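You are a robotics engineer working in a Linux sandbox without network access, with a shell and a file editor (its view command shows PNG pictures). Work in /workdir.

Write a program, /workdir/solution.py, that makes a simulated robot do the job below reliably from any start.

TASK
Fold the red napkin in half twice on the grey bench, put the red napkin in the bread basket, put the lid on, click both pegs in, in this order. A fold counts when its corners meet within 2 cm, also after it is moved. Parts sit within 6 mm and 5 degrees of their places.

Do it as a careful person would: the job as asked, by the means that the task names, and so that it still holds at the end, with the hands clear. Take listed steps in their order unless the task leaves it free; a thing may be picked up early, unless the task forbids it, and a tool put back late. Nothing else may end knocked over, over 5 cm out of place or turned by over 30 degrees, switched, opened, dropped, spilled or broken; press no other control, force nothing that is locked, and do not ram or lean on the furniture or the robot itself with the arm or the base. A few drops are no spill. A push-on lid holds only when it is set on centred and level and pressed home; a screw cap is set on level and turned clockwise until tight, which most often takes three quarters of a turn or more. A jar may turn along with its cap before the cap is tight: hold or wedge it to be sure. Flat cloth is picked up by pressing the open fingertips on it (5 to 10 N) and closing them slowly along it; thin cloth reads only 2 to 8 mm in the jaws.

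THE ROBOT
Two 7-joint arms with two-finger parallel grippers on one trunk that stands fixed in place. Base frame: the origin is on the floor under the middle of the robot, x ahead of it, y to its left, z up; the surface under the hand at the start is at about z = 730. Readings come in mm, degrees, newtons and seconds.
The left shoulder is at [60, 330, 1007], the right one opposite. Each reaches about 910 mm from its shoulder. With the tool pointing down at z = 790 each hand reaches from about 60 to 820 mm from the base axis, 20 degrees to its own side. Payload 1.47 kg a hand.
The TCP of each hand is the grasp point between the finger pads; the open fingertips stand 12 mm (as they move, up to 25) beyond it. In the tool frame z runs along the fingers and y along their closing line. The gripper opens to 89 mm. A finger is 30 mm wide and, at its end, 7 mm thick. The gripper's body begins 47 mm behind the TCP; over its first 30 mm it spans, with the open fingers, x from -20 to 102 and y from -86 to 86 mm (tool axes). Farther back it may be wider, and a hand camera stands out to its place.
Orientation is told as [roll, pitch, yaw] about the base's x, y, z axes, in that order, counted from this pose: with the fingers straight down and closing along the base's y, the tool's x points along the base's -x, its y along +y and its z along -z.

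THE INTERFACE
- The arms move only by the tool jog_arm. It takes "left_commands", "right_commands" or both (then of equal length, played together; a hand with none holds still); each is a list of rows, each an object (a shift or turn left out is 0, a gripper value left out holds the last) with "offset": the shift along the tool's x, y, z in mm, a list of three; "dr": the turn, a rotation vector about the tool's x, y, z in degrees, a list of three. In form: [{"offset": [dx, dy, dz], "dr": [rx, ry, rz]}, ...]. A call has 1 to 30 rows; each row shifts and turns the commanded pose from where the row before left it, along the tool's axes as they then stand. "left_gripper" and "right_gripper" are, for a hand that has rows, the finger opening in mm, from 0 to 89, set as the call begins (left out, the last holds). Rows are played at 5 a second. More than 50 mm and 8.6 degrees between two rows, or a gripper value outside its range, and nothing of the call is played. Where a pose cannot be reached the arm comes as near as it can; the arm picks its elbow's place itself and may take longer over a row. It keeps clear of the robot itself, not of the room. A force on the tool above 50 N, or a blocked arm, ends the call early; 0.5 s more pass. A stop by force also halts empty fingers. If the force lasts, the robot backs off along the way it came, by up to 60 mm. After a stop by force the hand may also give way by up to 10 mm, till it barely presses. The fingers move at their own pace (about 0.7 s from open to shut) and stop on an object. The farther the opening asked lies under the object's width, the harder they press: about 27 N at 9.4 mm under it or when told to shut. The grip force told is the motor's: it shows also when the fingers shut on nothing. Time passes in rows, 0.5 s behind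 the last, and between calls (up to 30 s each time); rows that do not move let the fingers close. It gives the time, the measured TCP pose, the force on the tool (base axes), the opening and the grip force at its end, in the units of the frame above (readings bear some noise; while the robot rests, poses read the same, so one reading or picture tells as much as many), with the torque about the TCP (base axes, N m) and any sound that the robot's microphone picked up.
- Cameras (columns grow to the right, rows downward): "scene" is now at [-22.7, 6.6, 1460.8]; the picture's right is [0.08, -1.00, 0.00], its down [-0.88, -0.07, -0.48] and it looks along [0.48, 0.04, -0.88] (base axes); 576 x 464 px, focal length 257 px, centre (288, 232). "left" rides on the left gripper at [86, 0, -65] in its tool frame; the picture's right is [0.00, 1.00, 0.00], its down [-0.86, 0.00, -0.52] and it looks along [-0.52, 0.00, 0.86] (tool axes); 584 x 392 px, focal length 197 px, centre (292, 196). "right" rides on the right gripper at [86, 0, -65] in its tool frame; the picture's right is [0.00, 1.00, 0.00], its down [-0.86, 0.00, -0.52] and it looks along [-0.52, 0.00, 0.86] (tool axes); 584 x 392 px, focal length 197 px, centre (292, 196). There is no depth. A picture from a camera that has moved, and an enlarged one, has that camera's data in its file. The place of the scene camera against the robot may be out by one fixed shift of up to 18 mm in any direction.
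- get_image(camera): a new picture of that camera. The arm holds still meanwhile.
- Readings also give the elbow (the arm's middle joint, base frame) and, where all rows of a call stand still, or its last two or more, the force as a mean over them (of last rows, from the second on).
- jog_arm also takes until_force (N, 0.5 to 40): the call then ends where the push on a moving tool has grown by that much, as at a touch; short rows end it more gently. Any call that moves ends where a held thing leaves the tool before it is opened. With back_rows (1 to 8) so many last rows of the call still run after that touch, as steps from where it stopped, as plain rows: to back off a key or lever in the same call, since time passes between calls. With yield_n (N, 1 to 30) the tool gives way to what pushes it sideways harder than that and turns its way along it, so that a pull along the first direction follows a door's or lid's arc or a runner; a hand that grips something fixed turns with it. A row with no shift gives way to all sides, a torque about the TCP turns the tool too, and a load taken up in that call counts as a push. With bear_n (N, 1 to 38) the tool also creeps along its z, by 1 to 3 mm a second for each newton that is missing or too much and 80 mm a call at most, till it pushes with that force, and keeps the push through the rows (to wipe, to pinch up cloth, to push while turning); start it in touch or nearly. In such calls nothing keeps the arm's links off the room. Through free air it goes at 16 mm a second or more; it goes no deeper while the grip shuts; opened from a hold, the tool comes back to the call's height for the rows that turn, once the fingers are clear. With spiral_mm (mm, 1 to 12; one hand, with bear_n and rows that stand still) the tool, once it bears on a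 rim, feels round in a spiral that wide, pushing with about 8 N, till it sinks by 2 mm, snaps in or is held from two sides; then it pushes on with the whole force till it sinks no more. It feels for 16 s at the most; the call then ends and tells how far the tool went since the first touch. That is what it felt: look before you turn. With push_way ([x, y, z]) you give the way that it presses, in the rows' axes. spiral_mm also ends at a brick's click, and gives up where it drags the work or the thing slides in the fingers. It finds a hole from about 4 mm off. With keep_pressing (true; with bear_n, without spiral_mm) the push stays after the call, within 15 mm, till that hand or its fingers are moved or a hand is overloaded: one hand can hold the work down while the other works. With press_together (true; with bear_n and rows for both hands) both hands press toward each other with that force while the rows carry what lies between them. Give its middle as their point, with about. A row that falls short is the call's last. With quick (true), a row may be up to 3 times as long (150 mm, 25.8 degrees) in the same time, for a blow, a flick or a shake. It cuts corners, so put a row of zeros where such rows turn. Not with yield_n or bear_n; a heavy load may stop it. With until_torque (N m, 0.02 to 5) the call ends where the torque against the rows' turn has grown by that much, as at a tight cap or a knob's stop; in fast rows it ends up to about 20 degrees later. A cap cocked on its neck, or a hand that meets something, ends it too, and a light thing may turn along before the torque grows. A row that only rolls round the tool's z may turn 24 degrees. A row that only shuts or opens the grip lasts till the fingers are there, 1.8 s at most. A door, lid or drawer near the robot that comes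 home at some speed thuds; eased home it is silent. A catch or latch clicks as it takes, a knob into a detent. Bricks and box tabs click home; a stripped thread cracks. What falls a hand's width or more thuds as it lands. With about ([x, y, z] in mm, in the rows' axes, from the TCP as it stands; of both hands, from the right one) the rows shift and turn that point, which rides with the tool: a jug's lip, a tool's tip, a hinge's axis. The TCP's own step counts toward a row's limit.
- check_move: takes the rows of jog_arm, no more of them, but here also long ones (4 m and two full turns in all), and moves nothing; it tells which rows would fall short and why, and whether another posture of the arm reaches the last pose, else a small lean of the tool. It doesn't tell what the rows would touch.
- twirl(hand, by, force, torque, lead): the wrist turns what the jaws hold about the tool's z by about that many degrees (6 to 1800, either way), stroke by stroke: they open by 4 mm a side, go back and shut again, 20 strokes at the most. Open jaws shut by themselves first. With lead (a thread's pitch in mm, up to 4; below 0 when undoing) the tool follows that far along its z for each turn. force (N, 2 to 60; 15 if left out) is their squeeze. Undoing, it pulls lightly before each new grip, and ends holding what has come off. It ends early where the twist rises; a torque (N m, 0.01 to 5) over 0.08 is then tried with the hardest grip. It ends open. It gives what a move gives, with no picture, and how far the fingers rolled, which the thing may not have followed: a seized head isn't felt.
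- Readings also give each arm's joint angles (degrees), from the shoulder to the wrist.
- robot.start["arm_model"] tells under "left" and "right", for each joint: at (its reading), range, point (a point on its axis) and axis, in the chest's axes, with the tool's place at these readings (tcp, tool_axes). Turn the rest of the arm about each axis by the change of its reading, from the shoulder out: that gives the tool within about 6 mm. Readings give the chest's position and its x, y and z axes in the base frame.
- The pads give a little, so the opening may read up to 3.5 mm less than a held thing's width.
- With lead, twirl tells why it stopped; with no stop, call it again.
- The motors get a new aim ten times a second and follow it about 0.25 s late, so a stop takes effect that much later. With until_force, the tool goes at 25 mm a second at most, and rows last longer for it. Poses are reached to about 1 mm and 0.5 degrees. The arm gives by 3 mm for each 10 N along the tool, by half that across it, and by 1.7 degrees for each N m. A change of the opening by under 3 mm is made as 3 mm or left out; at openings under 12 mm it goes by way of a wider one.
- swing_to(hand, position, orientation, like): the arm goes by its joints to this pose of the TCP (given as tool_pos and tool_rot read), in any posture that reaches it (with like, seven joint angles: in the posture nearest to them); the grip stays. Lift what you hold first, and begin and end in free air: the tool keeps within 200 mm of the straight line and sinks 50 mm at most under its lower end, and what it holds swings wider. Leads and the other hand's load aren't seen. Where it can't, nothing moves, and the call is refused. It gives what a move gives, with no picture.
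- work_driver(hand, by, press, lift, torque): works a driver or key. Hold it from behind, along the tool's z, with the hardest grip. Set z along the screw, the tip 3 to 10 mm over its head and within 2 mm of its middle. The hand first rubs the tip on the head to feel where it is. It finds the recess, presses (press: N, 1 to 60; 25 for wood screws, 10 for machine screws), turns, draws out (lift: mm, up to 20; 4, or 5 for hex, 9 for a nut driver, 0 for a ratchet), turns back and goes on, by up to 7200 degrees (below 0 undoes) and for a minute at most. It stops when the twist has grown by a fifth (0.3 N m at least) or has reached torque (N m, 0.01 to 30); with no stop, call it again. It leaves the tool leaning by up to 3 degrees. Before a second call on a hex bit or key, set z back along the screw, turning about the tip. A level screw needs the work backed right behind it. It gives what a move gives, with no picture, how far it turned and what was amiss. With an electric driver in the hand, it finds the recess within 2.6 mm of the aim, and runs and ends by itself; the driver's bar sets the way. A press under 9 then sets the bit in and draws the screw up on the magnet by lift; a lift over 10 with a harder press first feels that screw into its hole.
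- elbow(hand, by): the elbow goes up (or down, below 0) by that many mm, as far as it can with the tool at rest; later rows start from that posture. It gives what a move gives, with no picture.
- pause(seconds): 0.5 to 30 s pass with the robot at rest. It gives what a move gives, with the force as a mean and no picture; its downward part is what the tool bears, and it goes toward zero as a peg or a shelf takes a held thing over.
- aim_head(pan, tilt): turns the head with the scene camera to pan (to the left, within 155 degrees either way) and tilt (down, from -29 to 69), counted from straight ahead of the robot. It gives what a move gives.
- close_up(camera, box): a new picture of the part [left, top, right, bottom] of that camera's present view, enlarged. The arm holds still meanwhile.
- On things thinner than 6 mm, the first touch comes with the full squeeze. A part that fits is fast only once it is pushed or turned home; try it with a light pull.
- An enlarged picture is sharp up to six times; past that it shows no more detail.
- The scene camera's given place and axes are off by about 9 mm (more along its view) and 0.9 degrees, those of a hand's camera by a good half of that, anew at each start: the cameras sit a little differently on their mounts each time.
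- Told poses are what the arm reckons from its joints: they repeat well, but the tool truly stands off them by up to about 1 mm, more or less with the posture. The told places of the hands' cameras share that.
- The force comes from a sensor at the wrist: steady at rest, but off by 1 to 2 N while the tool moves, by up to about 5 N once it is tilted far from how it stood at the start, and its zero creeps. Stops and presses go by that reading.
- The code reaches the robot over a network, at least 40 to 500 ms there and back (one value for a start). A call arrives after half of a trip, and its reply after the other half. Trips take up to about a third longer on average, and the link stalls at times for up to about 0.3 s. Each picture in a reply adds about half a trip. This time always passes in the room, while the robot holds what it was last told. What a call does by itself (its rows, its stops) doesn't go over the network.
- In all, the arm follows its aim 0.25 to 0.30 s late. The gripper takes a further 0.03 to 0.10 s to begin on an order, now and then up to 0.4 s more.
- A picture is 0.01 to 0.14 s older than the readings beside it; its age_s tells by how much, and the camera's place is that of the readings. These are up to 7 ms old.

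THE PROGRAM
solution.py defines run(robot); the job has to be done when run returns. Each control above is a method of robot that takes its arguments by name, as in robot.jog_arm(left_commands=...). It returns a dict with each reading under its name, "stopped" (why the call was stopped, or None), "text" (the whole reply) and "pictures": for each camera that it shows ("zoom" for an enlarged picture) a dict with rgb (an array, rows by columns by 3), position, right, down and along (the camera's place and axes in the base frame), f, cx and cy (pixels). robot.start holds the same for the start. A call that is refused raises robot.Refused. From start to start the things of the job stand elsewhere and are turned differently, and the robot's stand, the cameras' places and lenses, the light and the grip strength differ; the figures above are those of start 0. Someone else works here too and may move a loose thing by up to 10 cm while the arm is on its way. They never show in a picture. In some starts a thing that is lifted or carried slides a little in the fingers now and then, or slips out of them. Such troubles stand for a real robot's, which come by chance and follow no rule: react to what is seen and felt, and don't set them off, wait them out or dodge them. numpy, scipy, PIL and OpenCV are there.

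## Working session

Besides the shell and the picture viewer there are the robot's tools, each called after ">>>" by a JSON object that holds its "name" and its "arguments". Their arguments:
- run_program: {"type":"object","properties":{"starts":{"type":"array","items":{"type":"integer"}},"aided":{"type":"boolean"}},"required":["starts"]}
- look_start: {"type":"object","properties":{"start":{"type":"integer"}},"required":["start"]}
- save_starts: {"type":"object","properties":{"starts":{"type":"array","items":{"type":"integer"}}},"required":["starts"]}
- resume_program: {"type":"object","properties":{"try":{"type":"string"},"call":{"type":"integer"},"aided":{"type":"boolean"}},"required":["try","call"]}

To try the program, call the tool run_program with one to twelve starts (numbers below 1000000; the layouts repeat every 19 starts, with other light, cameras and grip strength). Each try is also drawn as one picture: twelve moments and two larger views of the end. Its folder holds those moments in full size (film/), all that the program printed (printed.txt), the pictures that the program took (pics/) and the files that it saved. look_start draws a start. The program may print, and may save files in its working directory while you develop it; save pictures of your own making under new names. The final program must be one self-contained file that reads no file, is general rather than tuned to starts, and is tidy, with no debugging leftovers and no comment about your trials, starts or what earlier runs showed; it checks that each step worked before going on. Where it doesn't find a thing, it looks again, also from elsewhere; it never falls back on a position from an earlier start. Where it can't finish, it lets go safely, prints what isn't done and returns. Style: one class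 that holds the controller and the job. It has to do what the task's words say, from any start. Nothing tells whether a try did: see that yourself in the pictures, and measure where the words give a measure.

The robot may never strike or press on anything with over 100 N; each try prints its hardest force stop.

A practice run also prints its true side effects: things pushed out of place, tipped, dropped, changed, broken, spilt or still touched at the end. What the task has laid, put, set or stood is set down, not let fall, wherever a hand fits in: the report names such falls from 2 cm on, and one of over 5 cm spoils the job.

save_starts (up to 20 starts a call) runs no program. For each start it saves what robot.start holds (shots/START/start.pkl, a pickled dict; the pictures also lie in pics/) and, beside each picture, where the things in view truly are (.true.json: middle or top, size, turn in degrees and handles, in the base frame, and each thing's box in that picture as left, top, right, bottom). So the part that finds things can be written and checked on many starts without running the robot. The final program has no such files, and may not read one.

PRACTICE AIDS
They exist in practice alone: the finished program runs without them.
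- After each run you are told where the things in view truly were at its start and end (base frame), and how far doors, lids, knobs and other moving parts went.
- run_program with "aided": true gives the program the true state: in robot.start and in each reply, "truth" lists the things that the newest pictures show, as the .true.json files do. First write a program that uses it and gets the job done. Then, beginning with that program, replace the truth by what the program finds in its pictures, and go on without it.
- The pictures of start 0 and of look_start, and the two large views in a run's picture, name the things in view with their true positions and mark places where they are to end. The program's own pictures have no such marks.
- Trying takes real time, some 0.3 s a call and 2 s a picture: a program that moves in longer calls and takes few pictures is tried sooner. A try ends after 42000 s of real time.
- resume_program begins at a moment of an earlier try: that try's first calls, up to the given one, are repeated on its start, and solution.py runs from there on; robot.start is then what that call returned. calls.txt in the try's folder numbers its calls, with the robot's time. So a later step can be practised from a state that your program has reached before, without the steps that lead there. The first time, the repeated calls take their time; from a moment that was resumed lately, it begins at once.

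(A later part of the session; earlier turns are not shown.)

```bash
cd /workdir; cat src/g_job.py src/d_control.py
```

```text
    # ------------------------------------------------------------ the job

    def advance_napkin(self):
        """Look at the napkin and do what it needs next. Gives whether it lies folded in the basket."""
        self.ease_arms()
        napkin, last, self.last = self.view_napkin(), self.last, None
        limit, open_way = min(18 + self.redone, 21), heading(FIRST_FOLD * (self.folds == 1))
        if weave_distance(self.heap, self.basket).min() < -12:
            self.stowed = self.folds == 2 and self.stowed_miss() < limit + 1
            if not self.stowed:
                self.redone, self.folds = self.redone + 1, 0
                self.fetch_napkin(napkin)
        elif not self.folds:
            self.prepare_napkin(napkin, last)
        elif fold_miss(napkin, open_way, self.folds) > limit:
            side, self.redone, self.folds = heading(FIRST_FOLD if self.folds == 1 else 45), self.redone + 1, 0
            self.spread(napkin, find_holds(napkin, side), top_only=True)
        elif self.folds == 1:
            self.fold_again(napkin)
            self.folds = 2
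        else:
            self.locate('right', self.basket)
            self.put_napkin(napkin)
        return self.stowed

    def prepare_napkin(self, napkin, last):
        """Take one step toward a napkin that lies flat on a clear bench, and fold it once when it does."""
        if self.clear_zone(napkin):
            return
        line, ear, area = find_middle_line(napkin), find_dog_ear(napkin), napkin.area / NAPKIN ** 2
        if line:
            top = -unit(line.way + across(line.way))
            curled = next((out for out, most in ((top, 7.5), (-top, 12)) if self.curl(napkin, out) > most + 1.5 * self.flips), None)
            if curled is None:
                self.fold_once(line)
                self.folds, self.passes, self.area, self.way = 1, 0, .5, None
            else:
                self.flips += 1
                self.spread(napkin, corner_holds(napkin, curled), flip=True)
        elif last == 'spread' and area > .6:
            self.smooth(napkin, -self.way)
        elif ear is not None:
            self.spread(napkin, corner_holds(napkin, ear), flip=self.curl(napkin, ear) > 9 or self.passes > 5 and self.chance.random() < .4)
        else:
            before, self.area = self.area, area
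            self.spread(napkin, find_holds(napkin), top_only=area < min(.7, before + .06))

    def put_lid(self):
        """Bring the lid onto the basket, by way of a place that both hands reach. Gives whether it is seated."""
        self.heap = self.lane = np.zeros((0, 2))
        self.ease_arms()
        if self.lid.level > TAB_TOP:
            self.measure_lid('right')
            self.basket.centre, self.basket.yaw = self.lid.centre, self.lid.yaw
            self.seats = [at(hole, BLOCK_TOP) for hole in self.lid.holes]
            return True
        if norm((self.lid.centre - SHOULDER['right'])[:2]) > 690:
            self.measure_lid('left')
            self.carry_lid('left', self.lid_spot(), self.basket.yaw)
        else:
            if not self.locate('right', self.basket):
                raise RuntimeError("the basket's holes are not seen")
            self.measure_lid('right')
            self.carry_lid('right', self.basket.centre, self.basket.yaw, BLOCK_TOP)
        return False

    def click_peg(self, index):
        """Stand a peg in a hole, unless one stands there, and click it home."""
        self.ease_arms()
        if not (self.mishaps and not self.holding('right') and self.peg_stands(index)):
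            self.stand_peg(index)
        proud = self.press_peg(index)
        if not (self.snapped and proud < 4 or self.pull_peg(index) and proud < 2):
            raise RuntimeError('the peg does not click in')
        self.snapped = False
        return True

    def put_back(self, hands):
        """Set down what these hands hold, where they took it, and open them."""
        homes = {hand: self.taken[hand] for hand in hands if hand in self.taken and self.opening(hand) > .6}
        self.taken = {hand: pose for hand, pose in self.taken.items() if hand not in hands}
        if homes:
            self.travel({hand: shifted(pose, UP * 24) for hand, pose in homes.items()}, height=130.)
            self.move({hand: shifted(pose, UP * 1) for hand, pose in homes.items()}, step=5., until_force=4)
        self.hold(hands, 1, grip={hand: min(max(self.opening(hand) + 18, 40), 89) for hand in hands})
        self.go({hand: self.hover(hand, self.pose(hand), 60, 60) for hand in hands}, step=25., within=40.)

    def recover(self):
        """Empty the hands, but for a peg that is ready for its hole, and map the bench anew."""
        self.peg_ready = self.peg_ready and self.holding('right')
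        if self.mount:
            self.put_back(HANDS[:1] if self.peg_ready else HANDS)
            self.rest(*HANDS)
            self.ease_arms()
        else:
            self.calibrate()
            for hand in HANDS:
                self.straighten(hand)
        self.survey((0, -50, 40)[self.mishaps % 3])
        if not self.stowed:
            self.plan_zone()
        self.lost = False

    def work(self, step, rounds):
        """Repeat a step till it says that its part is done, and recover from what goes wrong. Gives whether it is."""
        self.mishaps = 0
        for _ in range(rounds):
            try:
                if self.lost:
                    self.recover()
                if step():
                    return True
            except (RuntimeError, self.robot.Refused) as trouble:
                print('Trying again:', trouble)
                self.lost, self.mishaps = True, self.mishaps + 1
        return False

    def run(self):
        parts = [('fold the napkin twice and put it in the basket', self.advance_napkin, 50), ('put the lid on', self.put_lid, 14),
                 ('click the first peg in', lambda: self.click_peg(0), 8), ('click the second peg in', lambda: self.click_peg(1), 8)]
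        while parts and self.work(*parts[0][1:]):
            parts.pop(0)
        try:
            if parts:
                self.put_back(HANDS)
            self.rest(*HANDS)
        except (RuntimeError, self.robot.Refused) as trouble:
            print('The hands are not drawn back:', trouble)
        print('Not done: ' + '; '.join(part[0] for part in parts) if parts else 'The job is done.')


def run(robot):
    Job(robot).run()


class Job:
    """The controller and the job. A step that goes wrong raises RuntimeError and is tried again."""

    def __init__(self, robot):
        self.robot = robot
        self.state = dict(robot.start)
        self.mount = {}
        self.wall = None
        self.lid = self.basket = self.rack = None
        self.pegs = []
        self.heap = self.lane = np.zeros((0, 2))
        self.zone = self.entry = self.way = self.last = self.stripe = self.peg_home = None
        self.seats = []
        self.folds = self.passes = self.area = self.redone = self.flips = self.mishaps = 0
        self.stowed = self.peg_ready = self.snapped = False
        self.lost = True
        self.taken = {}
        self.chance = np.random.default_rng(0)

    # ------------------------------------------------------------ moving

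    def pose(self, hand):
        axes = Rotation.from_euler('xyz', self.state[hand + '_tool_rot'], degrees=True).as_matrix() @ TOOL_DOWN
        tip = vec(*self.state[hand + '_tool_pos']) + TIP * axes[:, 2]
        yaw, lean = yaw_and_lean(axes)
        rolled = bearing(outward(hand, tip)) + 180 + SIDE[hand] * self.state[hand + '_joint angles'][6]
        return make_pose(tip, rolled + wrap(yaw - rolled), lean)

    def opening(self, hand):
        return self.state[hand + '_opening']

    def holding(self, hand):
        return self.opening(hand) > 1 and self.state[hand + '_finger_force'] > 10

    def force(self, hand):
        return vec(*self.state[hand + '_ft_force'])

    def wall_overlap(self, pose, opening):
        """How far a hand would stand in the safety margin of the wall and its sill (below 0: clear)."""
        if self.wall is None:
            return 0.
        points = hull(pose, opening)
        limit = np.clip(.35 * (SILL_LOW - points[:, 2]) - SILL_OUT - 10, -SILL_OUT - 10, -5)
        return float(np.max(points[:, 0] - self.wall - limit))

    def aim(self, hand, tip, yaw, opening=0, uneven=40.):
        """A pose at tip that leans as little as reach and wall allow, and at most by uneven toward one finger."""
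        pose, closing = make_pose(tip, wrist_yaw(hand, tip, yaw)[0]), heading(yaw + 90)
        for _ in range(60):
            if overreach(hand, pose) > 0:
                lean = pose.lean + outward(hand, tip)
            elif self.wall_overlap(pose, opening) > 0:
                lean = pose.lean + vec(1, 0, 0)
            elif cramp(hand, pose) > 0 and norm(pose.lean) < 20:
                lean = pose.lean - outward(hand, tip)
            else:
                break
            lean -= closing * (lean @ closing - np.clip(lean @ closing, -uneven, uneven))
            pose = make_pose(tip, pose.yaw, lean * min(1, 40 / max(norm(lean), 1)))
        return pose

    def strain(self, hand, pose, opening, but=()):
        """What speaks against a pose: 0 if it is upright, in easy reach and clear of everything."""
        points = hull(pose, opening)
        low = points[points[:, 2] < BENCH_Z + 62]
        room = self.clearance(low, but).min() if len(low) else 99
        roll = wrist_yaw(hand, pose.tip, pose.yaw)[1]
        beyond = max(overreach(hand, pose), self.wall_overlap(pose, opening), BENCH_Z + 6 - points[8:, 2].min())
        return (.5 * norm(pose.lean) + 6 * max(0, 6 - room) + max(0, roll - 150) + .5 * max(0, cramp(hand, pose) - 20)
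                + 100 * (roll > 170) + 100 * (beyond > 3))

    def hover(self, hand, pose, height, opening):
        """A pose over the given one, drawn toward the robot as far as reach and wall ask."""
        pose = shifted(pose, UP * height)
        while overreach(hand, pose) > 0:
            pose = shifted(pose, -3 * outward(hand, pose.tip))
        return shifted(pose, vec(-max(0, self.wall_overlap(pose, opening)), 0, 0))

    def jog(self, rows, grip=None, limit=False, **options):
        """Play rows for one or both hands. Gives the reason of a stop; one by overload counts as a fault, unless limit."""
        arguments = {hand + '_commands': hand_rows for hand, hand_rows in rows.items()}
        for hand in rows if grip is not None else ():
            arguments[hand + '_gripper'] = float(grip[hand] if isinstance(grip, dict) else grip)
            if arguments[hand + '_gripper'] > self.opening(hand):
                self.taken.pop(hand, None)
        self.state.update(self.robot.jog_arm(**arguments, **options))
        stopped = self.state['stopped'] or ''
        self.snapped |= any(line.startswith('heard') and 'snap' in line for line in self.state['text'].splitlines())
        if not limit and ('blocked' in stopped or 'passed its limit' in stopped):
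            raise RuntimeError(stopped)
        return stopped

    def hold(self, hands, rows=1, grip=None, **options):
        """Stand still, while the fingers move or the hands bear down."""
        return self.jog({hand: [{'offset': [0, 0, 0]}] * rows for hand in hands}, grip, **options)

    def track(self, start, end, count, opening):
        """So many steps from pose to pose, which give way to the wall."""
        poses = [between(start, end, k / count) for k in range(count + 1)]
        overlaps = [self.wall_overlap(pose, opening) for pose in poses]
        return [shifted(pose, vec(min(0, max(0, overlaps[0], overlaps[-1]) - overlap), 0, 0)) for pose, overlap in zip(poses, overlaps)]

    def move(self, ways, step=45., grip=None, settle=0, **options):
        """Take one or both hands through their poses together. Gives the reason of a stop, if any."""
        ways = {hand: [self.pose(hand)] + (way if isinstance(way, list) else [way]) for hand, way in ways.items()}
        rows = {hand: [] for hand in ways}
        for leg in range(len(next(iter(ways.values()))) - 1):
            ends = {hand: way[leg:leg + 2] for hand, way in ways.items()}
            count = 1 + int(max(max(norm(b.tip - a.tip) / step, np.hypot(b.yaw - a.yaw, norm(b.lean - a.lean)) / 8)
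                                for a, b in ends.values()))
            while True:
                tracks = {hand: self.track(a, b, count, self.opening(hand)) for hand, (a, b) in ends.items()}
                if all(norm(q.tip - p.tip) < 45.5 for poses in tracks.values() for p, q in zip(poses, poses[1:])):
                    break
                count += 1
            for hand, poses in tracks.items():
                for p, q in zip(poses, poses[1:]):
                    shift = q.tip - p.tip - TIP * (q.axes[:, 2] - p.axes[:, 2])
                    turn = Rotation.from_matrix(p.axes.T @ q.axes).as_rotvec()
                    rows[hand].append({'offset': (p.axes.T @ shift).tolist(), 'dr': np.degrees(turn).tolist()})
        rows = {hand: hand_rows + [{'offset': [0, 0, 0]}] * settle for hand, hand_rows in rows.items()}
        for first in range(0, len(next(iter(rows.values()))), 30):
            stopped = self.jog({hand: hand_rows[first:first + 30] for hand, hand_rows in rows.items()}, grip, **options)
            if stopped:
                return stopped
        return ''

    def go(self, ways, step=45., grip=None, settle=0, within=8.):
        """Move, and make sure that the hands arrive."""
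        goals = {hand: way[-1] if isinstance(way, list) else way for hand, way in ways.items()}
        for _ in range(3):
            stopped = self.move(ways, step, grip, settle)
            if not stopped and all(norm(self.pose(hand).tip - goal.tip) < within for hand, goal in goals.items()):
                return
            if any(hand in self.taken and self.opening(hand) < .6 for hand in goals):
                raise RuntimeError('something slipped out of a hand')
            ways = self.remaining(ways) if stopped else goals
        raise RuntimeError('a hand does not get to its place')

    def remaining(self, ways):
        """What is left of the ways after a stop."""
        hand, way = next(iter(ways.items()))
        if not isinstance(way, list):
            return ways
        tip = self.pose(hand).tip
        detours = [norm(tip - a.tip) + norm(b.tip - tip) - norm(b.tip - a.tip) for a, b in zip(way, way[1:])]
        passed = next((k + 1 for k, detour in enumerate(detours) if detour < 2), 0)
        return {hand: way[passed:] for hand, way in ways.items()}

    def route(self, hand, goal, opening, height=110.):
        """The way up from the bench, across, and down to a pose."""
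        start = self.pose(hand)
        return [self.hover(hand, pose, max(0, BENCH_Z + height - pose.tip[2]), opening) for pose in (start, goal)] + [goal]

    def travel(self, goals, grip=None, height=110., settle=0):
        """Bring hands to their poses over the things on the bench."""
        widest = {hand: max(self.opening(hand), (grip[hand] if isinstance(grip, dict) else grip) or 0) for hand in goals}
        self.go({hand: self.route(hand, goal, widest[hand], height) for hand, goal in goals.items()}, grip=grip, settle=settle)

    def rest_pose(self, hand):
        return make_pose((400, SIDE[hand] * 440, 1010), 180 + SIDE[hand] * 90)

    def rest(self, *hands):
        """Bring hands out of the way, each to its own side."""
        goals = {hand: self.rest_pose(hand) for hand in hands}
        goals = {hand: goal for hand, goal in goals.items() if norm(self.pose(hand).tip - goal.tip) > 20}
        if goals:
            self.travel(goals)

    def make_room(self, hand, point):
        """Send the other hand away if it stands near where this one is to work."""
        other = HANDS[hand == 'left']
        if SIDE[hand] * (min(point[1], self.pose(hand).tip[1], key=lambda y: SIDE[hand] * y) - self.pose(other).tip[1]) < 330:
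            self.rest(other)

    def straighten(self, hand):
        """Give an arm its plain elbow-up posture, high over the bench."""
        now = self.pose(hand)
        place = vec(380, SIDE[hand] * 330, 1080)
        self.go({hand: [make_pose((min(now.tip[0], 450), now.tip[1], max(now.tip[2], 1000)), now.yaw, now.lean),
                        make_pose(place, now.yaw)]}, within=40.)
        self.state.update(self.robot.swing_to(hand=hand, position=(place + UP * TIP).tolist(),
                                              orientation=[0, 0, 180 + SIDE[hand] * 20], like=[5, -10, 0, 120, 0, 70, 0]))

    def ease_arms(self):
        """Straighten an arm whose joints have wandered far from the plain posture."""
        for hand in HANDS:
            joints = self.state[hand + '_joint angles']
            if max(abs(joints[k]) for k in (0, 2, 4)) > 70 or joints[5] < 0:
                self.make_room(hand, vec(380, SIDE[hand] * 330, 0))
                self.straighten(hand)

    # ------------------------------------------------------------ looking

    def picture(self, hand, centre=None, half=None):
        """A picture by a hand's camera; with centre and half, enlarged to that part of the bench."""
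        if centre is None:
            return make_view(self.robot.get_image(camera=hand)['pictures'][hand], self.mount[hand])
        pose, lens = self.pose(hand), self.lens[hand]
        camera = SimpleNamespace(place=pose.tip + pose.axes @ CAMERA_PLACE, axes=pose.axes @ CAMERA_AXES, f=lens.f, centre=lens.centre)
        uv = project(camera, [centre + half * heading(a) for a in range(0, 360, 30)])
        size = vec(*lens.rgb.shape[1::-1])
        low, high = np.clip(uv.min(0), 0, size), np.clip(uv.max(0), 0, size)
        span = size * np.clip(((high - low) / size).max(), 1 / 6, 1)
        low = np.clip((low + high - span) / 2, 0, size - span)
        reply = self.robot.close_up(camera=hand, box=[int(round(v)) for v in (*low, *(low + span))])
        return make_view(reply['pictures']['zoom'], self.mount[hand])

    def viewpoint(self, hand, centre, distance, yaw=None, pitch=13.):
        """A pose that has the camera so far over centre, or as near to that as is safe."""
        yaw = 180 + SIDE[hand] * 90 if yaw is None else yaw
        for back in range(0, 200, 8):
            lean = vec(.15 * min(back, 110), 0, 0) - heading(yaw) * pitch
            tip = centre + vec(-back, 0, distance) - tool_axes(yaw, lean) @ CAMERA_PLACE
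            pose = make_pose(tip, wrist_yaw(hand, tip, yaw)[0], lean)
            if max(overreach(hand, pose), self.wall_overlap(pose, 89)) <= 0:
                break
        return self.hover(hand, pose, 0, 89)

    def look(self, hand, centre, half, distance, yaw=None, pitch=13., grip=None):
        goal = self.viewpoint(hand, centre, distance, yaw, pitch)
        self.make_room(hand, goal.tip)
        self.travel({hand: goal}, grip, settle=2)
        return self.picture(hand, centre, half)

    def calibrate(self):
        """Find how each hand camera truly sits, from the open fingers in its picture."""
        self.lens = {hand: make_view(self.robot.get_image(camera=hand)['pictures'][hand]) for hand in HANDS}
        if min(self.opening(hand) for hand in HANDS) < 88:
            self.hold(HANDS, 4, grip=89)
        for hand in HANDS:
            (u, v), f, fits = self.lens[hand].centre, self.lens[hand].f, []
            for _ in range(5):
                box = [int(u - .68 * f), int(v - .08 * f), int(u + .68 * f), int(v + .83 * f)]
                fits.append(fit_mount(make_view(self.robot.close_up(camera=hand, box=box)['pictures']['zoom']), self.opening(hand)))
                if fits[-1][1] < .3:
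                    break
                self.go({hand: shifted(self.pose(hand), vec(-25, SIDE[hand] * 40, 10))}, settle=2)
            mount, miss = min(fits, key=lambda fit: fit[1])
            self.mount[hand] = mount if miss < .5 else np.zeros(6)

    def bench_grid(self, step=2.):
        return make_grid((self.wall - BENCH_DEPTH / 2, 0), (BENCH_DEPTH / 2 - 4, BENCH_HALF + 120), step)

    def survey(self, shift):
        """Map the bench from high above: wall, lid, basket, rack, pegs and napkin."""
        high = lambda hand, y: make_pose((440 + shift, y + shift, 1130), 180 + SIDE[hand] * 90)
        self.travel({'left': high('left', 540), 'right': high('right', -400)}, settle=2)
        views = [self.picture(hand) for hand in HANDS]
        self.travel({'left': high('left', 130)}, settle=2)
        views.append(self.picture('left'))
        self.wall = self.wall or find_wall(views)
        if self.wall is None:
            raise RuntimeError('the far edge of the bench is not seen')
        grid = self.bench_grid()
        self.note_weaves(views, grid)
        racks = [(view, rack) for view in views for rack in find_racks(view, grid, (self.lid, self.basket))]
        if racks and not self.rack:
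            self.rack = min(racks, key=lambda pair: norm(at(pair[0].place) - pair[1].centre))[1]
        self.pegs = []
        for view in views:
            self.note_pegs(view, grid, forget=False)
        self.heap = max((find_napkin(view, grid) for view in views), key=len)

    def note_weaves(self, views, grid):
        """Enter the lid and the basket in the map."""
        sightings = [(view, weave) for view in views for weave in find_weave(view, grid)]
        sightings.sort(key=lambda pair: (not pair[1].whole, norm(at(pair[0].place) - pair[1].centre)))
        found = {}
        for view, weave in sightings:
            if all(norm(weave.centre - other.centre) > 150 for other in found.values()):
                weave.knob = find_knob(view, weave.centre, 150)
                found.setdefault('basket' if weave.knob is None else 'lid', weave)
        if 'lid' not in found or not ('basket' in found or self.basket):
            raise RuntimeError('the lid or the basket is not seen')
        if 'basket' in found:
            self.basket = SimpleNamespace(**vars(found['basket']), half=123., level=BLOCK_TOP, hole=BASKET_HOLE, holes=[])
        covered = norm(found['lid'].centre - self.basket.centre) < 150
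        self.lid = SimpleNamespace(**vars(found['lid']), half=129., level=TAB_TOP + BLOCK_TOP * covered, hole=LID_HOLE, holes=[])
        if not covered:
            self.locate('right', self.basket)
            self.locate(hand_for(self.lid.centre), self.lid)

    def check_weaves(self, view, napkin):
        """Make sure that a picture of the napkin shows the lid and the basket only where the map has them."""
        grid = napkin.grid
        straw = colours(*top_view(view, grid, 30.)).straw & ~morph(napkin.mask, cv2.MORPH_DILATE, 15 / grid.step)
        straw = morph(ndimage.gaussian_filter(straw.astype(float), 5 / grid.step) > .3, cv2.MORPH_OPEN, 12 / grid.step)
        if self.rack:
            straw &= box_distance(grid.xy, self.rack.centre, self.rack.yaw, (46, 17)) > 20
        stray = np.minimum(*(weave_distance(grid.xy[straw], thing) for thing in (self.lid, self.basket))) > 22
        if stray.sum() * grid.step ** 2 > 300:
            raise RuntimeError('the lid or the basket has been moved')

    def note_pegs(self, view, grid, forget=True):
        """Enter the pegs that a picture shows in the map, and strike out those that it shows to be gone."""
        found = [peg for peg in find_pegs(view, grid) if self.wall - BENCH_DEPTH < peg.centre[0] < self.wall
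                 and all(norm(lift_to(view, peg.centre, PEG_TOP - 6) - at(hole, PEG_TOP - 6)) > 20 for hole in self.seats)]
        if forget:
            shown = ndimage.binary_erosion(top_view(view, grid)[1], iterations=int(12 / grid.step)).astype(float)
            self.pegs = [peg for peg in self.pegs if not sample(grid, shown, [peg.centre], 0)[0]]
        for peg in found:
            twins = [other for other in self.pegs if norm(other.centre - peg.centre) < 18]
            if peg.whole or not twins:
                self.pegs = [other for other in self.pegs if all(other is not twin for twin in twins)] + [peg]
        return found

    def locate(self, hand, thing):
        """Measure the lid or the basket by its two holes. Gives whether they are seen."""
        for shift in ((0, 0, 0), (30, 0, 0), (-30, 30, 0)):
            view = self.look(hand, at(thing.centre + shift, thing.level), 195, 390)
            pair = find_hole_pair(view, thing.centre, thing.level, thing.hole)
            if pair:
                vars(thing).update(vars(pair))
                return True
            weaves = find_weave(self.picture(hand), make_grid(thing.centre, 300, 2.))
            if weaves:
                thing.centre = min((weave.centre for weave in weaves), key=lambda centre: norm(centre - thing.centre))
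        return False

    def clearance(self, points, but=()):
        """The distance of points from the things on the bench."""
        distances = [weave_distance(points, thing) for thing in (self.lid, self.basket) if all(thing is not b for b in but)]
        distances += [box_distance(points, peg.centre, bearing(peg.way), (PEG_LENGTH / 2, PEG_RADIUS), 5)
                      for peg in self.pegs if all(peg is not b for b in but)]
        if self.rack:
            distances.append(box_distance(points, self.rack.centre, self.rack.yaw, (46, 17)))
        return np.min(distances, 0)

    def free_spot(self, hands, room, cost, but=(), edge=None, back=110.):
        """The cheapest place within easy reach that has so much room around it, or None."""
        xy = self.bench_grid(5.).xy.reshape(-1, 2)
        fits = (self.clearance(xy, but) > room) & (xy[:, 0] > self.wall - BENCH_DEPTH + (edge or room))
        fits &= (xy[:, 0] < self.wall - back) & (abs(xy[:, 1]) < BENCH_HALF - (edge or room) * .6)
        for hand in hands:
            fits &= abs(np.linalg.norm(xy - SHOULDER[hand][:2], axis=1) - 450) < 225
        for taken in (self.heap, self.lane):
            if len(taken):
                fits[fits] = spatial.cKDTree(taken).query(xy[fits])[0] > room
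        return at(xy[fits][np.argmin(cost(xy[fits]))]) if fits.any() else None
```

```bash
cd /workdir; cat src/b_things.py src/c_cloth.py
```

```text
# ---------------------------------------------------------------- finding the rigid things

def colours(image, seen):
    """Masks of the job's materials on a map, judged against the grey of the bench."""
    smooth = cv2.GaussianBlur(image, (0, 0), .8)
    light = smooth.max(2)
    plain = cv2.morphologyEx(light, cv2.MORPH_GRADIENT, disc(4)) < .2 * light
    grey = smooth[seen & plain & (smooth.min(2) > .75 * light) & (light > 35)]
    tint = np.median(grey / grey.mean(1, keepdims=True), 0) if len(grey) > 200 else np.ones(3)
    r, g, b = np.moveaxis(smooth / tint, -1, 0)
    strength, hue = (r - b) / (r + g + b + 15), (g - b) / np.maximum(r - b, 1)
    return SimpleNamespace(
        strength=strength, hue=hue, red=r, redness=(r - g) / (r + g + 10),
        napkin=seen & (strength > .09) & (hue < .16),
        peg=seen & (strength > .2) & (hue > .17) & (hue < .33),
        wood=seen & (strength > .09) & (hue > .29) & (hue < .49),
        straw=seen & (strength > .055) & (hue >= .49))


def find_wall(views):
    """The x at which the bench ends at the brighter wall."""
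    grid = make_grid((880, 0), (240, 560), 2.)
    rises = []
    for view in views:
        image, seen = top_view(view, grid)
        light = np.log(image.mean(2) + 10)
        light[~seen] = np.nan
        rise = light[3:] - light[:-3]
        rises.append(np.where(np.isfinite(rise).sum(1) > 60, np.nanmedian(np.c_[rise, np.zeros(len(rise))], 1), 0))
    rise = np.mean(rises, 0)
    if rise.max() < .08:
        return None
    first = int(np.argmax(rise > min(.6 * rise.max(), .15)))
    return float(grid.origin[0] + grid.step * (first + rise[first:first + 4].argmax() + 1.5))


def find_weave(view, grid):
    """Middle and turn (by quarters) of the big woven squares that a picture shows."""
    image, seen = top_view(view, grid, 35.)
    straw = ndimage.gaussian_filter(colours(image, seen).straw.astype(float), 5 / grid.step) > .3
    found = []
    for blob in blobs(morph(ndimage.binary_fill_holes(straw), cv2.MORPH_OPEN, 30 / grid.step)):
        if blob.sum() * grid.step ** 2 > 170 ** 2:
            middle, sides, turn = cv2.minAreaRect(grid.xy[blob].astype(np.float32))
            found.append(SimpleNamespace(centre=at(middle), yaw=turn, whole=min(sides) > 225))
    return found


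def find_holes(view, near, height, radius, reach):
    """Round holes in wood within reach of a point, at a known height, as (score, point), best first."""
    grid = make_grid(near, reach, .7)
    image, seen = top_view(view, grid, height)
    look = colours(image, seen)
    wood = morph(look.wood, cv2.MORPH_OPEN, 2).astype(np.float32)
    span = np.arange(-int((radius + 6) / grid.step), int((radius + 6) / grid.step) + 1) * grid.step
    distance = np.hypot(*np.meshgrid(span, span))

    def ring(values, inner, outer):
        weight = np.clip(np.minimum(distance - inner, outer - distance) / grid.step + .5, 0, 1)
        return cv2.filter2D(values.astype(np.float32), -1, (weight / weight.sum()).astype(np.float32))

    red = np.log(look.red + 8)
    step = ring(red, radius, radius + 1.8) - ring(red, radius - 1.8, radius)
    score = ndimage.gaussian_filter(step, .7) * (ring(wood, radius + 1.5, radius + 5) > .55)
    peaks = np.argwhere((score == ndimage.maximum_filter(score, 21)) & (score > .1))
    found = []
    for i, j in peaks:
        patch = np.maximum(score[max(i - 2, 0):i + 3, max(j - 2, 0):j + 3] - .75 * score[i, j], 0)
        middle = vec(max(i - 2, 0), max(j - 2, 0)) + ndimage.center_of_mass(patch)
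        found.append((float(score[i, j]), at(grid.origin + middle * grid.step, height)))
    return sorted(found, key=lambda hole: -hole[0])


def find_hole_pair(view, near, height, radius):
    """Middle and turn of the two peg holes of the lid or the basket."""
    holes = find_holes(view, near, height, radius, HOLE_OUT + 60)[:8]
    pairs = [(min(s, t), p, q) for k, (s, p) in enumerate(holes) for t, q in holes[:k]
             if abs(norm(p - q) - 2 * HOLE_OUT) < 4.5 and norm((p + q)[:2] / 2 - near[:2]) < 70]
    if not pairs:
        return None
    _, p, q = max(pairs, key=lambda pair: pair[0])
    return SimpleNamespace(centre=at((p + q) / 2), yaw=bearing(p - q), holes=[p, q])


def find_knob(view, near, reach):
    """The middle of the lid's knob, if it shows within reach of a point."""
    grid = make_grid(near, reach + 110, 1.5)
    image, seen = top_view(view, grid, KNOB_MIDDLE)
    look = colours(image, seen)
    weave = ndimage.gaussian_filter((look.straw | ~seen).astype(float), 5 / grid.step) > .3
    inner = ndimage.distance_transform_edt(ndimage.binary_fill_holes(weave)) * grid.step > 60
    knobs = blobs(morph(look.wood & inner & (np.linalg.norm(grid.xy - near[:2], axis=-1) < reach), cv2.MORPH_OPEN, 7 / grid.step))
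    return at(grid.xy[knobs[0]].mean(0), KNOB_MIDDLE) if knobs else None


def find_racks(view, grid, weaves):
    """Middle and turn of whatever, beside the lid and the basket, looks like the pale wooden peg rack."""
    look = colours(*top_view(view, grid, RACK_TOP))
    straw = ndimage.binary_fill_holes(look.straw & (look.strength > .08))
    for weave in weaves:
        straw &= weave_distance(grid.xy, weave) > 3
    racks = []
    for blob in blobs(morph(straw, cv2.MORPH_OPEN, 8 / grid.step)):
        middle, (length, width), turn = cv2.minAreaRect(grid.xy[blob].astype(np.float32))
        if 75 < max(length, width) < 125 and 20 < min(length, width) < 55:
            racks.append(SimpleNamespace(centre=at(middle), yaw=turn + 90 * (width > length)))
    return racks


def find_napkin(view, grid):
    """Points of the napkin, wherever it lies."""
    red = morph(colours(*top_view(view, grid, 10.)).napkin, cv2.MORPH_CLOSE, 6 / grid.step)
    parts = blobs(morph(red, cv2.MORPH_OPEN, 5 / grid.step))
    return grid.xy[parts[0]][::5] if parts else np.zeros((0, 2))


def find_pegs(view, grid):
    """The lying pegs on a map: middle, way from head to pin, and whether all of the peg shows."""
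    look = colours(*top_view(view, grid, PEG_RADIUS))
    rim = (look.strength > .13) & (look.hue > .15) & (look.hue < .36)
    pegs = []
    for head in blobs(morph(look.peg, cv2.MORPH_OPEN, 4 / grid.step)):
        if not 130 < head.sum() * grid.step ** 2 < 1300:
            continue
        middle = grid.xy[head].mean(0)
        labels, _ = ndimage.label(head | (rim & (np.linalg.norm(grid.xy - middle, axis=-1) < 40)))
        points = grid.xy[labels == labels[head][0]]
        way = np.linalg.eigh(np.cov(points.T))[1][:, 1]
        along = (points - points.mean(0)) @ way
        way, along = (way, along) if np.mean(along ** 3) > 0 else (-way, -along)
        low, high = np.percentile(along, [.5, 99.8])
        whole = abs(high - low - PEG_LENGTH) < 7
        centre = points.mean(0) + way * (low + high) / 2 if whole else middle
        pegs.append(SimpleNamespace(centre=at(centre, PEG_RADIUS), way=vec(*way, 0), whole=whole))
    return pegs


# ---------------------------------------------------------------- reading the napkin

def map_napkin(view, grid, height=2.):
    """The napkin as a picture shows it, or None: mask, outline (anticlockwise), and redness (1: a red check)."""
    image, seen = top_view(view, grid, height)
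    look = colours(image, seen)
    peg = morph(morph(look.peg, cv2.MORPH_OPEN, 6 / grid.step), cv2.MORPH_DILATE, 3 / grid.step)
    red = morph(morph(look.napkin & ~peg, cv2.MORPH_CLOSE, 6 / grid.step), cv2.MORPH_OPEN, 3 / grid.step)
    parts = blobs(red)
    if not parts or parts[0].sum() * grid.step ** 2 < 60 ** 2:
        return None
    redness = look.redness / np.percentile(look.redness[parts[0]], 80)
    mask = parts[0] | (morph(parts[0], cv2.MORPH_DILATE, 6 / grid.step) & (redness > .17) & (look.hue < .42) & ~peg)
    mask = ndimage.binary_fill_holes(morph(mask, cv2.MORPH_CLOSE, 5 / grid.step))
    border = max(cv2.findContours(mask.astype(np.uint8), cv2.RETR_EXTERNAL, cv2.CHAIN_APPROX_NONE)[0], key=len)
    line = ndimage.gaussian_filter1d(grid.origin + border[:, 0, ::-1] * grid.step, 2, axis=0, mode='wrap')
    line = line if cv2.contourArea(line.astype(np.float32), True) > 0 else line[::-1]
    way = np.r_[0, np.cumsum(np.linalg.norm(np.diff(line, axis=0), axis=1))]
    outline = np.column_stack([np.interp(np.arange(0, way[-1]), way, line[:, k]) for k in (0, 1)])
    return SimpleNamespace(grid=grid, mask=mask, redness=redness, outline=outline, area=mask.sum() * grid.step ** 2,
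                           image=image, seen_from=view.place, centre=at(grid.xy[mask].mean(0)), whole=seen[morph(mask, cv2.MORPH_DILATE, 3)].all()
                           and not (mask[[0, -1]].any() or mask[:, [0, -1]].any()))


def bends(outline, span):
    """By how many degrees an outline turns at each point, judged over span to either side (above 0: outward)."""
    before, after = outline - np.roll(outline, span, 0), np.roll(outline, -span, 0) - outline
    return wrap(np.degrees(np.arctan2(after[:, 1], after[:, 0]) - np.arctan2(before[:, 1], before[:, 0])))


def match_check(napkin, origin, way, side, offsets, turns, pattern):
    """Where a piece of the check pattern fits best near origin, its u along way and its v to that side.

    Gives the fit (1 at best), the origin and the way.
    """
    uv, wanted = pattern
    ways = np.array([heading(bearing(way) + turn)[:2] for turn in turns])
    frames = np.stack([ways, side * ways[:, ::-1] * (-1, 1)], 1)
    shifts = np.array([(u, v) for u in offsets[0] for v in offsets[1]])
    values = sample(napkin.grid, napkin.redness, origin[:2] + (shifts[:, None] + uv) @ frames[:, None])
    values -= values.mean(-1, keepdims=True)
    fit = values @ unit(wanted - wanted.mean()) / (np.linalg.norm(values, axis=-1) + 1e-6)
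    turn, shift = np.unravel_index(fit.argmax(), fit.shape)
    return float(fit.max()), at(origin[:2] + shifts[shift] @ frames[turn]), vec(*ways[turn], 0)


def check_pattern(u_range, v_range, corner):
    """Points around the first red check at the napkin's edge or corner, with their redness."""
    u, v = np.meshgrid(np.arange(*u_range, 1.), np.arange(*v_range, 1.), indexing='ij')
    redness = np.where((u % CHECK >= CHECK - STRIPE) | (v % CHECK >= CHECK - STRIPE), .3, 1.)
    redness[(v < 0) | (corner & (u < 0))] = .12
    redness = ndimage.gaussian_filter(redness, 1.5, mode='nearest')
    return np.column_stack([u[::2, ::2].ravel(), v[::2, ::2].ravel()]) + .5, redness[::2, ::2].ravel()


def cream_sign(napkin, origin, way, inward):
    """Above 0 if a cream stripe runs along the edge outside the red check at origin."""
    line = origin + np.arange(5, 25, 2.)[:, None] * way
    band, bench, stripe = (vec(*(np.median(sample(napkin.grid, napkin.image[..., channel], line + depth * inward))
                                 for channel in range(3))) for depth in (-4, -12, 31))
    return float((band - bench) @ (stripe - bench) / max(norm(stripe - bench) ** 2, 1) - .42)


def find_corners(napkin):
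    """The napkin's own corners that lie flat on the bare bench, best first.

    Each has its tip, the ways of its two edges and whether these are cream.
    """
    outline, pattern = napkin.outline, check_pattern((-5, 46), (-5, 46), True)
    bend = bends(outline, 24)
    corners = []
    for k in np.flatnonzero((bend == ndimage.maximum_filter1d(bend, 41, mode='wrap')) & (bend > 55) & (bend < 125)):
        tip = outline[k]
        middle = unit(outline[(k + 24) % len(outline)] - tip) + unit(outline[k - 24] - tip)
        fit, origin, way = match_check(napkin, tip, heading(bearing(middle) - 45), 1, [np.arange(-6, 8, 1.5)] * 2,
                                       range(-15, 16, 3), pattern)
        ways = [way, across(way)]
        cream = [cream_sign(napkin, origin, ways[j], ways[1 - j]) > 0 for j in (0, 1)]
        tip = origin - STRIPE * (cream[0] * ways[1] + cream[1] * ways[0])
        corners.append(SimpleNamespace(fit=fit, tip=tip, origin=origin, ways=ways, cream=cream))
    return sorted(corners, key=lambda corner: -corner.fit)


def follow_edge(napkin, corner, j):
    """The checks along one edge of a corner, as far as that edge lies open.

    Each has its origin, a point on the edge, the ways along and inward, and how flat the napkin lies there (1 at best).
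    """
    side, rim, inner = 1 - 2 * j, check_pattern((-14, 42), (-10, 22), False), check_pattern((-10, 38), (6, 66), False)
    origin, way, checks = corner.origin, corner.ways[j], []
    for _ in range(9):
        fit, origin, way = match_check(napkin, origin + CHECK * way, way, side, (np.arange(-9, 3.1, 1.5), np.arange(-9, 9.1, 1.5)),
                                       range(-30, 31, 5), rim)
        inward = side * across(way)
        if fit < .6 or sample(napkin.grid, napkin.mask.astype(float), [origin + 14 * way - 12 * inward])[0] > .5:
            break
        flat = match_check(napkin, origin, way, side, [np.arange(-3, 3.1, 1.5)] * 2, range(-12, 13, 3), inner)[0]
        point = origin + 14 * way - STRIPE * corner.cream[j] * inward
        checks.append(SimpleNamespace(origin=origin, point=point, way=way, inward=inward, flat=flat))
    return checks


def make_hold(place, way, inward=None, corner=False):
    """A place to lift by, the way from it along the held edge to the other hand, and, on a true edge, the way inward."""
    return SimpleNamespace(place=at(place), way=unit(at(way) - at((0, 0))), inward=inward, corner=corner)


def find_holds(napkin, side=(0, 0, 0)):
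    """Pairs of places to lift the napkin by, each with its merit.

    Best are the corners of a whole edge, then a corner and a far point of its edge, then any two ends of the heap.
    Places toward side are preferred.
    """
    def by_corner(corner, j):
        return make_hold(corner.tip, corner.ways[j], corner.ways[1 - j], True)

    corners = [corner for corner in find_corners(napkin) if corner.fit > .76]
    pairs = []
    for corner in corners:
        corner.edges = [follow_edge(napkin, corner, j) for j in (0, 1)]
        for j, checks in enumerate(corner.edges):
            for count, check in enumerate(checks, 1):
                merit = 12 + 7 * count - 2 * sum(other.flat < .45 for other in checks[:count]) + 110 * (min(check.flat, .65) - .5)
                far = make_hold(check.point, -check.way, check.inward)
                pairs.append((merit + 40 * (corner.fit - .8), [by_corner(corner, j), far]))
    for k, a in enumerate(corners):
        for b in corners[:k]:
            ends = [[(norm(one.edges[j][-1].point - other.tip) if len(one.edges[j]) > 7 else 99,
                      -one.ways[j] @ (other.tip - one.tip), j) for j in (0, 1)] for one, other in ((a, b), (b, a))]
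            joined, length = min(min(ends[0])[0], min(ends[1])[0]) < 45, norm(a.tip - b.tip)
            if length < NAPKIN + 12 and (joined or (sum(a.cream) + sum(b.cream)) % 2):
                i, j = (min(end, key=lambda edge: (edge[0] > 45, edge[1]))[2] for end in ends)
                whole = joined and max(len(a.edges[i]), len(b.edges[j])) == 9 and length > NAPKIN - 20
                pairs.append((20 + 15 * joined + 60 * whole + 20 * (a.fit + b.fit), [by_corner(a, i), by_corner(b, j)]))
    outline = napkin.outline
    bend = bends(outline, 30)
    ends = [outline[k] + 24 * across(unit(outline[(k + 30) % len(outline)] - outline[k - 30]))[:2]
            for k in np.flatnonzero((bend == ndimage.maximum_filter1d(bend, 51, mode='wrap')) & (bend > 15))]
    for k, a in enumerate(ends):
        pairs += [(min(norm(a - b), 300) / 12, [make_hold(a, b - a), make_hold(b, a - b)]) for b in ends[:k]]
    return [(merit + ((a.place + b.place) / 2 - napkin.centre) @ side / 2, (a, b)) for merit, (a, b) in pairs
            if norm(a.place - b.place) > 105 + 20 * (a.corner + b.corner)]


def bounding_box(napkin, about):
    """The smallest rectangle around the napkin: its middle, the way of the side nearest to about, and the sizes along and across."""
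    middle, sizes, turn = cv2.minAreaRect(napkin.outline.astype(np.float32))
    way = heading(about + wrap(turn - about, 90))
    return at(middle), way, sizes if abs(way @ heading(turn)) > .5 else sizes[::-1]


def find_middle_line(napkin):
    """If the napkin lies spread out: the line to fold it by, with an end for each hand and its way to the left.

    A cream stripe runs along the other middle line; stripe tells how far to the left of it.
    The corners with one cream edge are limp. The line runs so that none of them ends at the bottom of the stack.
    """
    centre, ahead, _ = bounding_box(napkin, 0)
    quarter = lambda corner: (np.sign((corner.tip - centre) @ ahead), np.sign((corner.tip - centre) @ across(ahead)))
    corners = {quarter(corner): corner for corner in find_corners(napkin)[::-1] if corner.fit > .74}
    if abs(bearing(ahead)) > 25 or len(corners) < 4 or napkin.area < .965 * NAPKIN ** 2 or any(
            abs(norm(a.tip - b.tip) - NAPKIN / 2 * norm(vec(*p) - q)) > 13 for p, a in corners.items() for q, b in corners.items()):
        return None
    edges = [(corner, j, follow_edge(napkin, corner, j)) for corner in corners.values() for j in (0, 1)]
    cream = sum((-(cream_sign(napkin, check.origin, check.way, check.inward) + .45) * check.inward
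                 for _, _, checks in edges for check in checks), np.zeros(3))
    cream_end = sum(np.sign(cream @ way) * way for way in (ahead, across(ahead)))
    if (cream @ ahead) * (cream @ across(ahead)) < 0:
        ahead = across(ahead)
    pattern, middles = check_pattern((-48, 42), (-6, 46), False), {hand: [] for hand in HANDS}
    for corner, j, checks in edges:
        if abs(corner.ways[j] @ ahead) > .7 and len(checks) >= 5:
            _, origin, way = match_check(napkin, checks[4].origin, checks[4].way, 1 - 2 * j,
                                         (np.arange(-3, 3.1, .5), np.arange(-3, 4.)), range(-4, 5), pattern)
            inward = (1 - 2 * j) * across(way)
            middle = origin - STRIPE * ((way @ cream_end < 0) * way + (inward @ cream_end < 0) * inward)
            middles[HANDS[int(inward @ across(ahead) > 0)]].append(middle)
    if any(not found or norm(found[0] - found[-1]) > 7 for found in middles.values()):
        return None
    ends = {hand: np.mean(found, 0) for hand, found in middles.items()}
    way = unit(ends['left'] - ends['right'])
    return SimpleNamespace(ends=ends, way=way, stripe=-np.sign(cream_end @ way) * STRIPE / 2)


def find_stripe(napkin, place, way):
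    """How far to the left of place the nearest cream stripe lies that runs along way."""
    offsets = np.arange(-1.5 * CHECK, 1.5 * CHECK)
    points = place + offsets[:, None, None] * across(way) + np.arange(-6, 20, 2.)[:, None] * way
    profile = sample(napkin.grid, napkin.redness, points).mean(1)
    return CHECK / (2 * np.pi) * float(np.angle(-profile @ np.exp(2j * np.pi * offsets / CHECK)))


def farthest(napkin, way):
    """The point of the napkin's outline that lies farthest that way."""
    return at(napkin.outline[np.argmax(napkin.outline @ way[:2])])


def box_corner(napkin, out):
    """The corner of the rectangle around the napkin that points along out."""
    centre, way, sizes = bounding_box(napkin, bearing(out) - 45)
    return centre + (sizes[0] / 2 - 3) * way + (sizes[1] / 2 - 3) * across(way)


def find_dog_ear(napkin):
    """If the napkin lies spread out but for a corner that is folded back: the way out to that corner."""
    _, ahead, sizes = bounding_box(napkin, 0)
    if napkin.area < .95 * NAPKIN ** 2 or max(sizes) > NAPKIN + 25:
        return None
    good = [corner.tip for corner in find_corners(napkin) if corner.fit > .74]
    outs = [heading(bearing(ahead) + turn) for turn in (45, 135, 225, 315)]
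    ears = [out for out in outs if all(norm(box_corner(napkin, out) - tip) > 25 for tip in good)]
    return max(ears, key=lambda out: (box_corner(napkin, out) - farthest(napkin, out)) @ out, default=None)


def corner_holds(napkin, out):
    """Both ways to lift the spread napkin by the corner that points along out and one next to it."""
    tip, pairs = box_corner(napkin, out), []
    for turn in (90, -90):
        other = box_corner(napkin, heading(bearing(out) + turn))
        inward = unit(napkin.centre - (tip + other) / 2)
        pairs.append((0, (make_hold(tip, other - tip, inward, True), make_hold(other, tip - other, inward, True))))
    return pairs


def edge_middle(napkin, centre, out):
    """Where the way out from centre crosses the napkin's outline."""
    u, v = ((napkin.outline - centre[:2]) @ way[:2] for way in (out, across(out)))
    return centre + np.median(u[(abs(v) < 30) & (u > 0)]) * out


def fold_miss(napkin, open_way, folds):
    """About how far the corners of a napkin that is folded so many times lie from each other.

    Its open corners point along open_way: to either side of it after one fold, and to its left after two.
    Layers that are out of line widen the outline, and the checks tell where the top layer's corner lies in it.
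    """
    centre, way, sizes = bounding_box(napkin, bearing(open_way))
    wanted = vec(NAPKIN / 2, NAPKIN / folds)
    if napkin.area < .86 * sizes[0] * sizes[1] or np.min(sizes - wanted) < -10:
        return np.inf
    pattern, misses = check_pattern((6, 74), (6, 74), False), [2 * norm(np.maximum(sizes - wanted - (5, 11 - 3 * folds), 0))]
    for side in (1, -1)[:3 - folds]:
        corner, out = centre + (sizes[0] * way + side * sizes[1] * across(way)) / 2, unit(way + side * across(way))
        fit, origin, _ = match_check(napkin, corner, -way, side, [np.arange(-3, 26, 1.5)] * 2, range(-9, 10, 3), pattern)
        misses += [norm(origin - corner) - 4 + 100 * max(0, .7 - fit), (corner - farthest(napkin, out)) @ out - 3]
    return max(misses)
```

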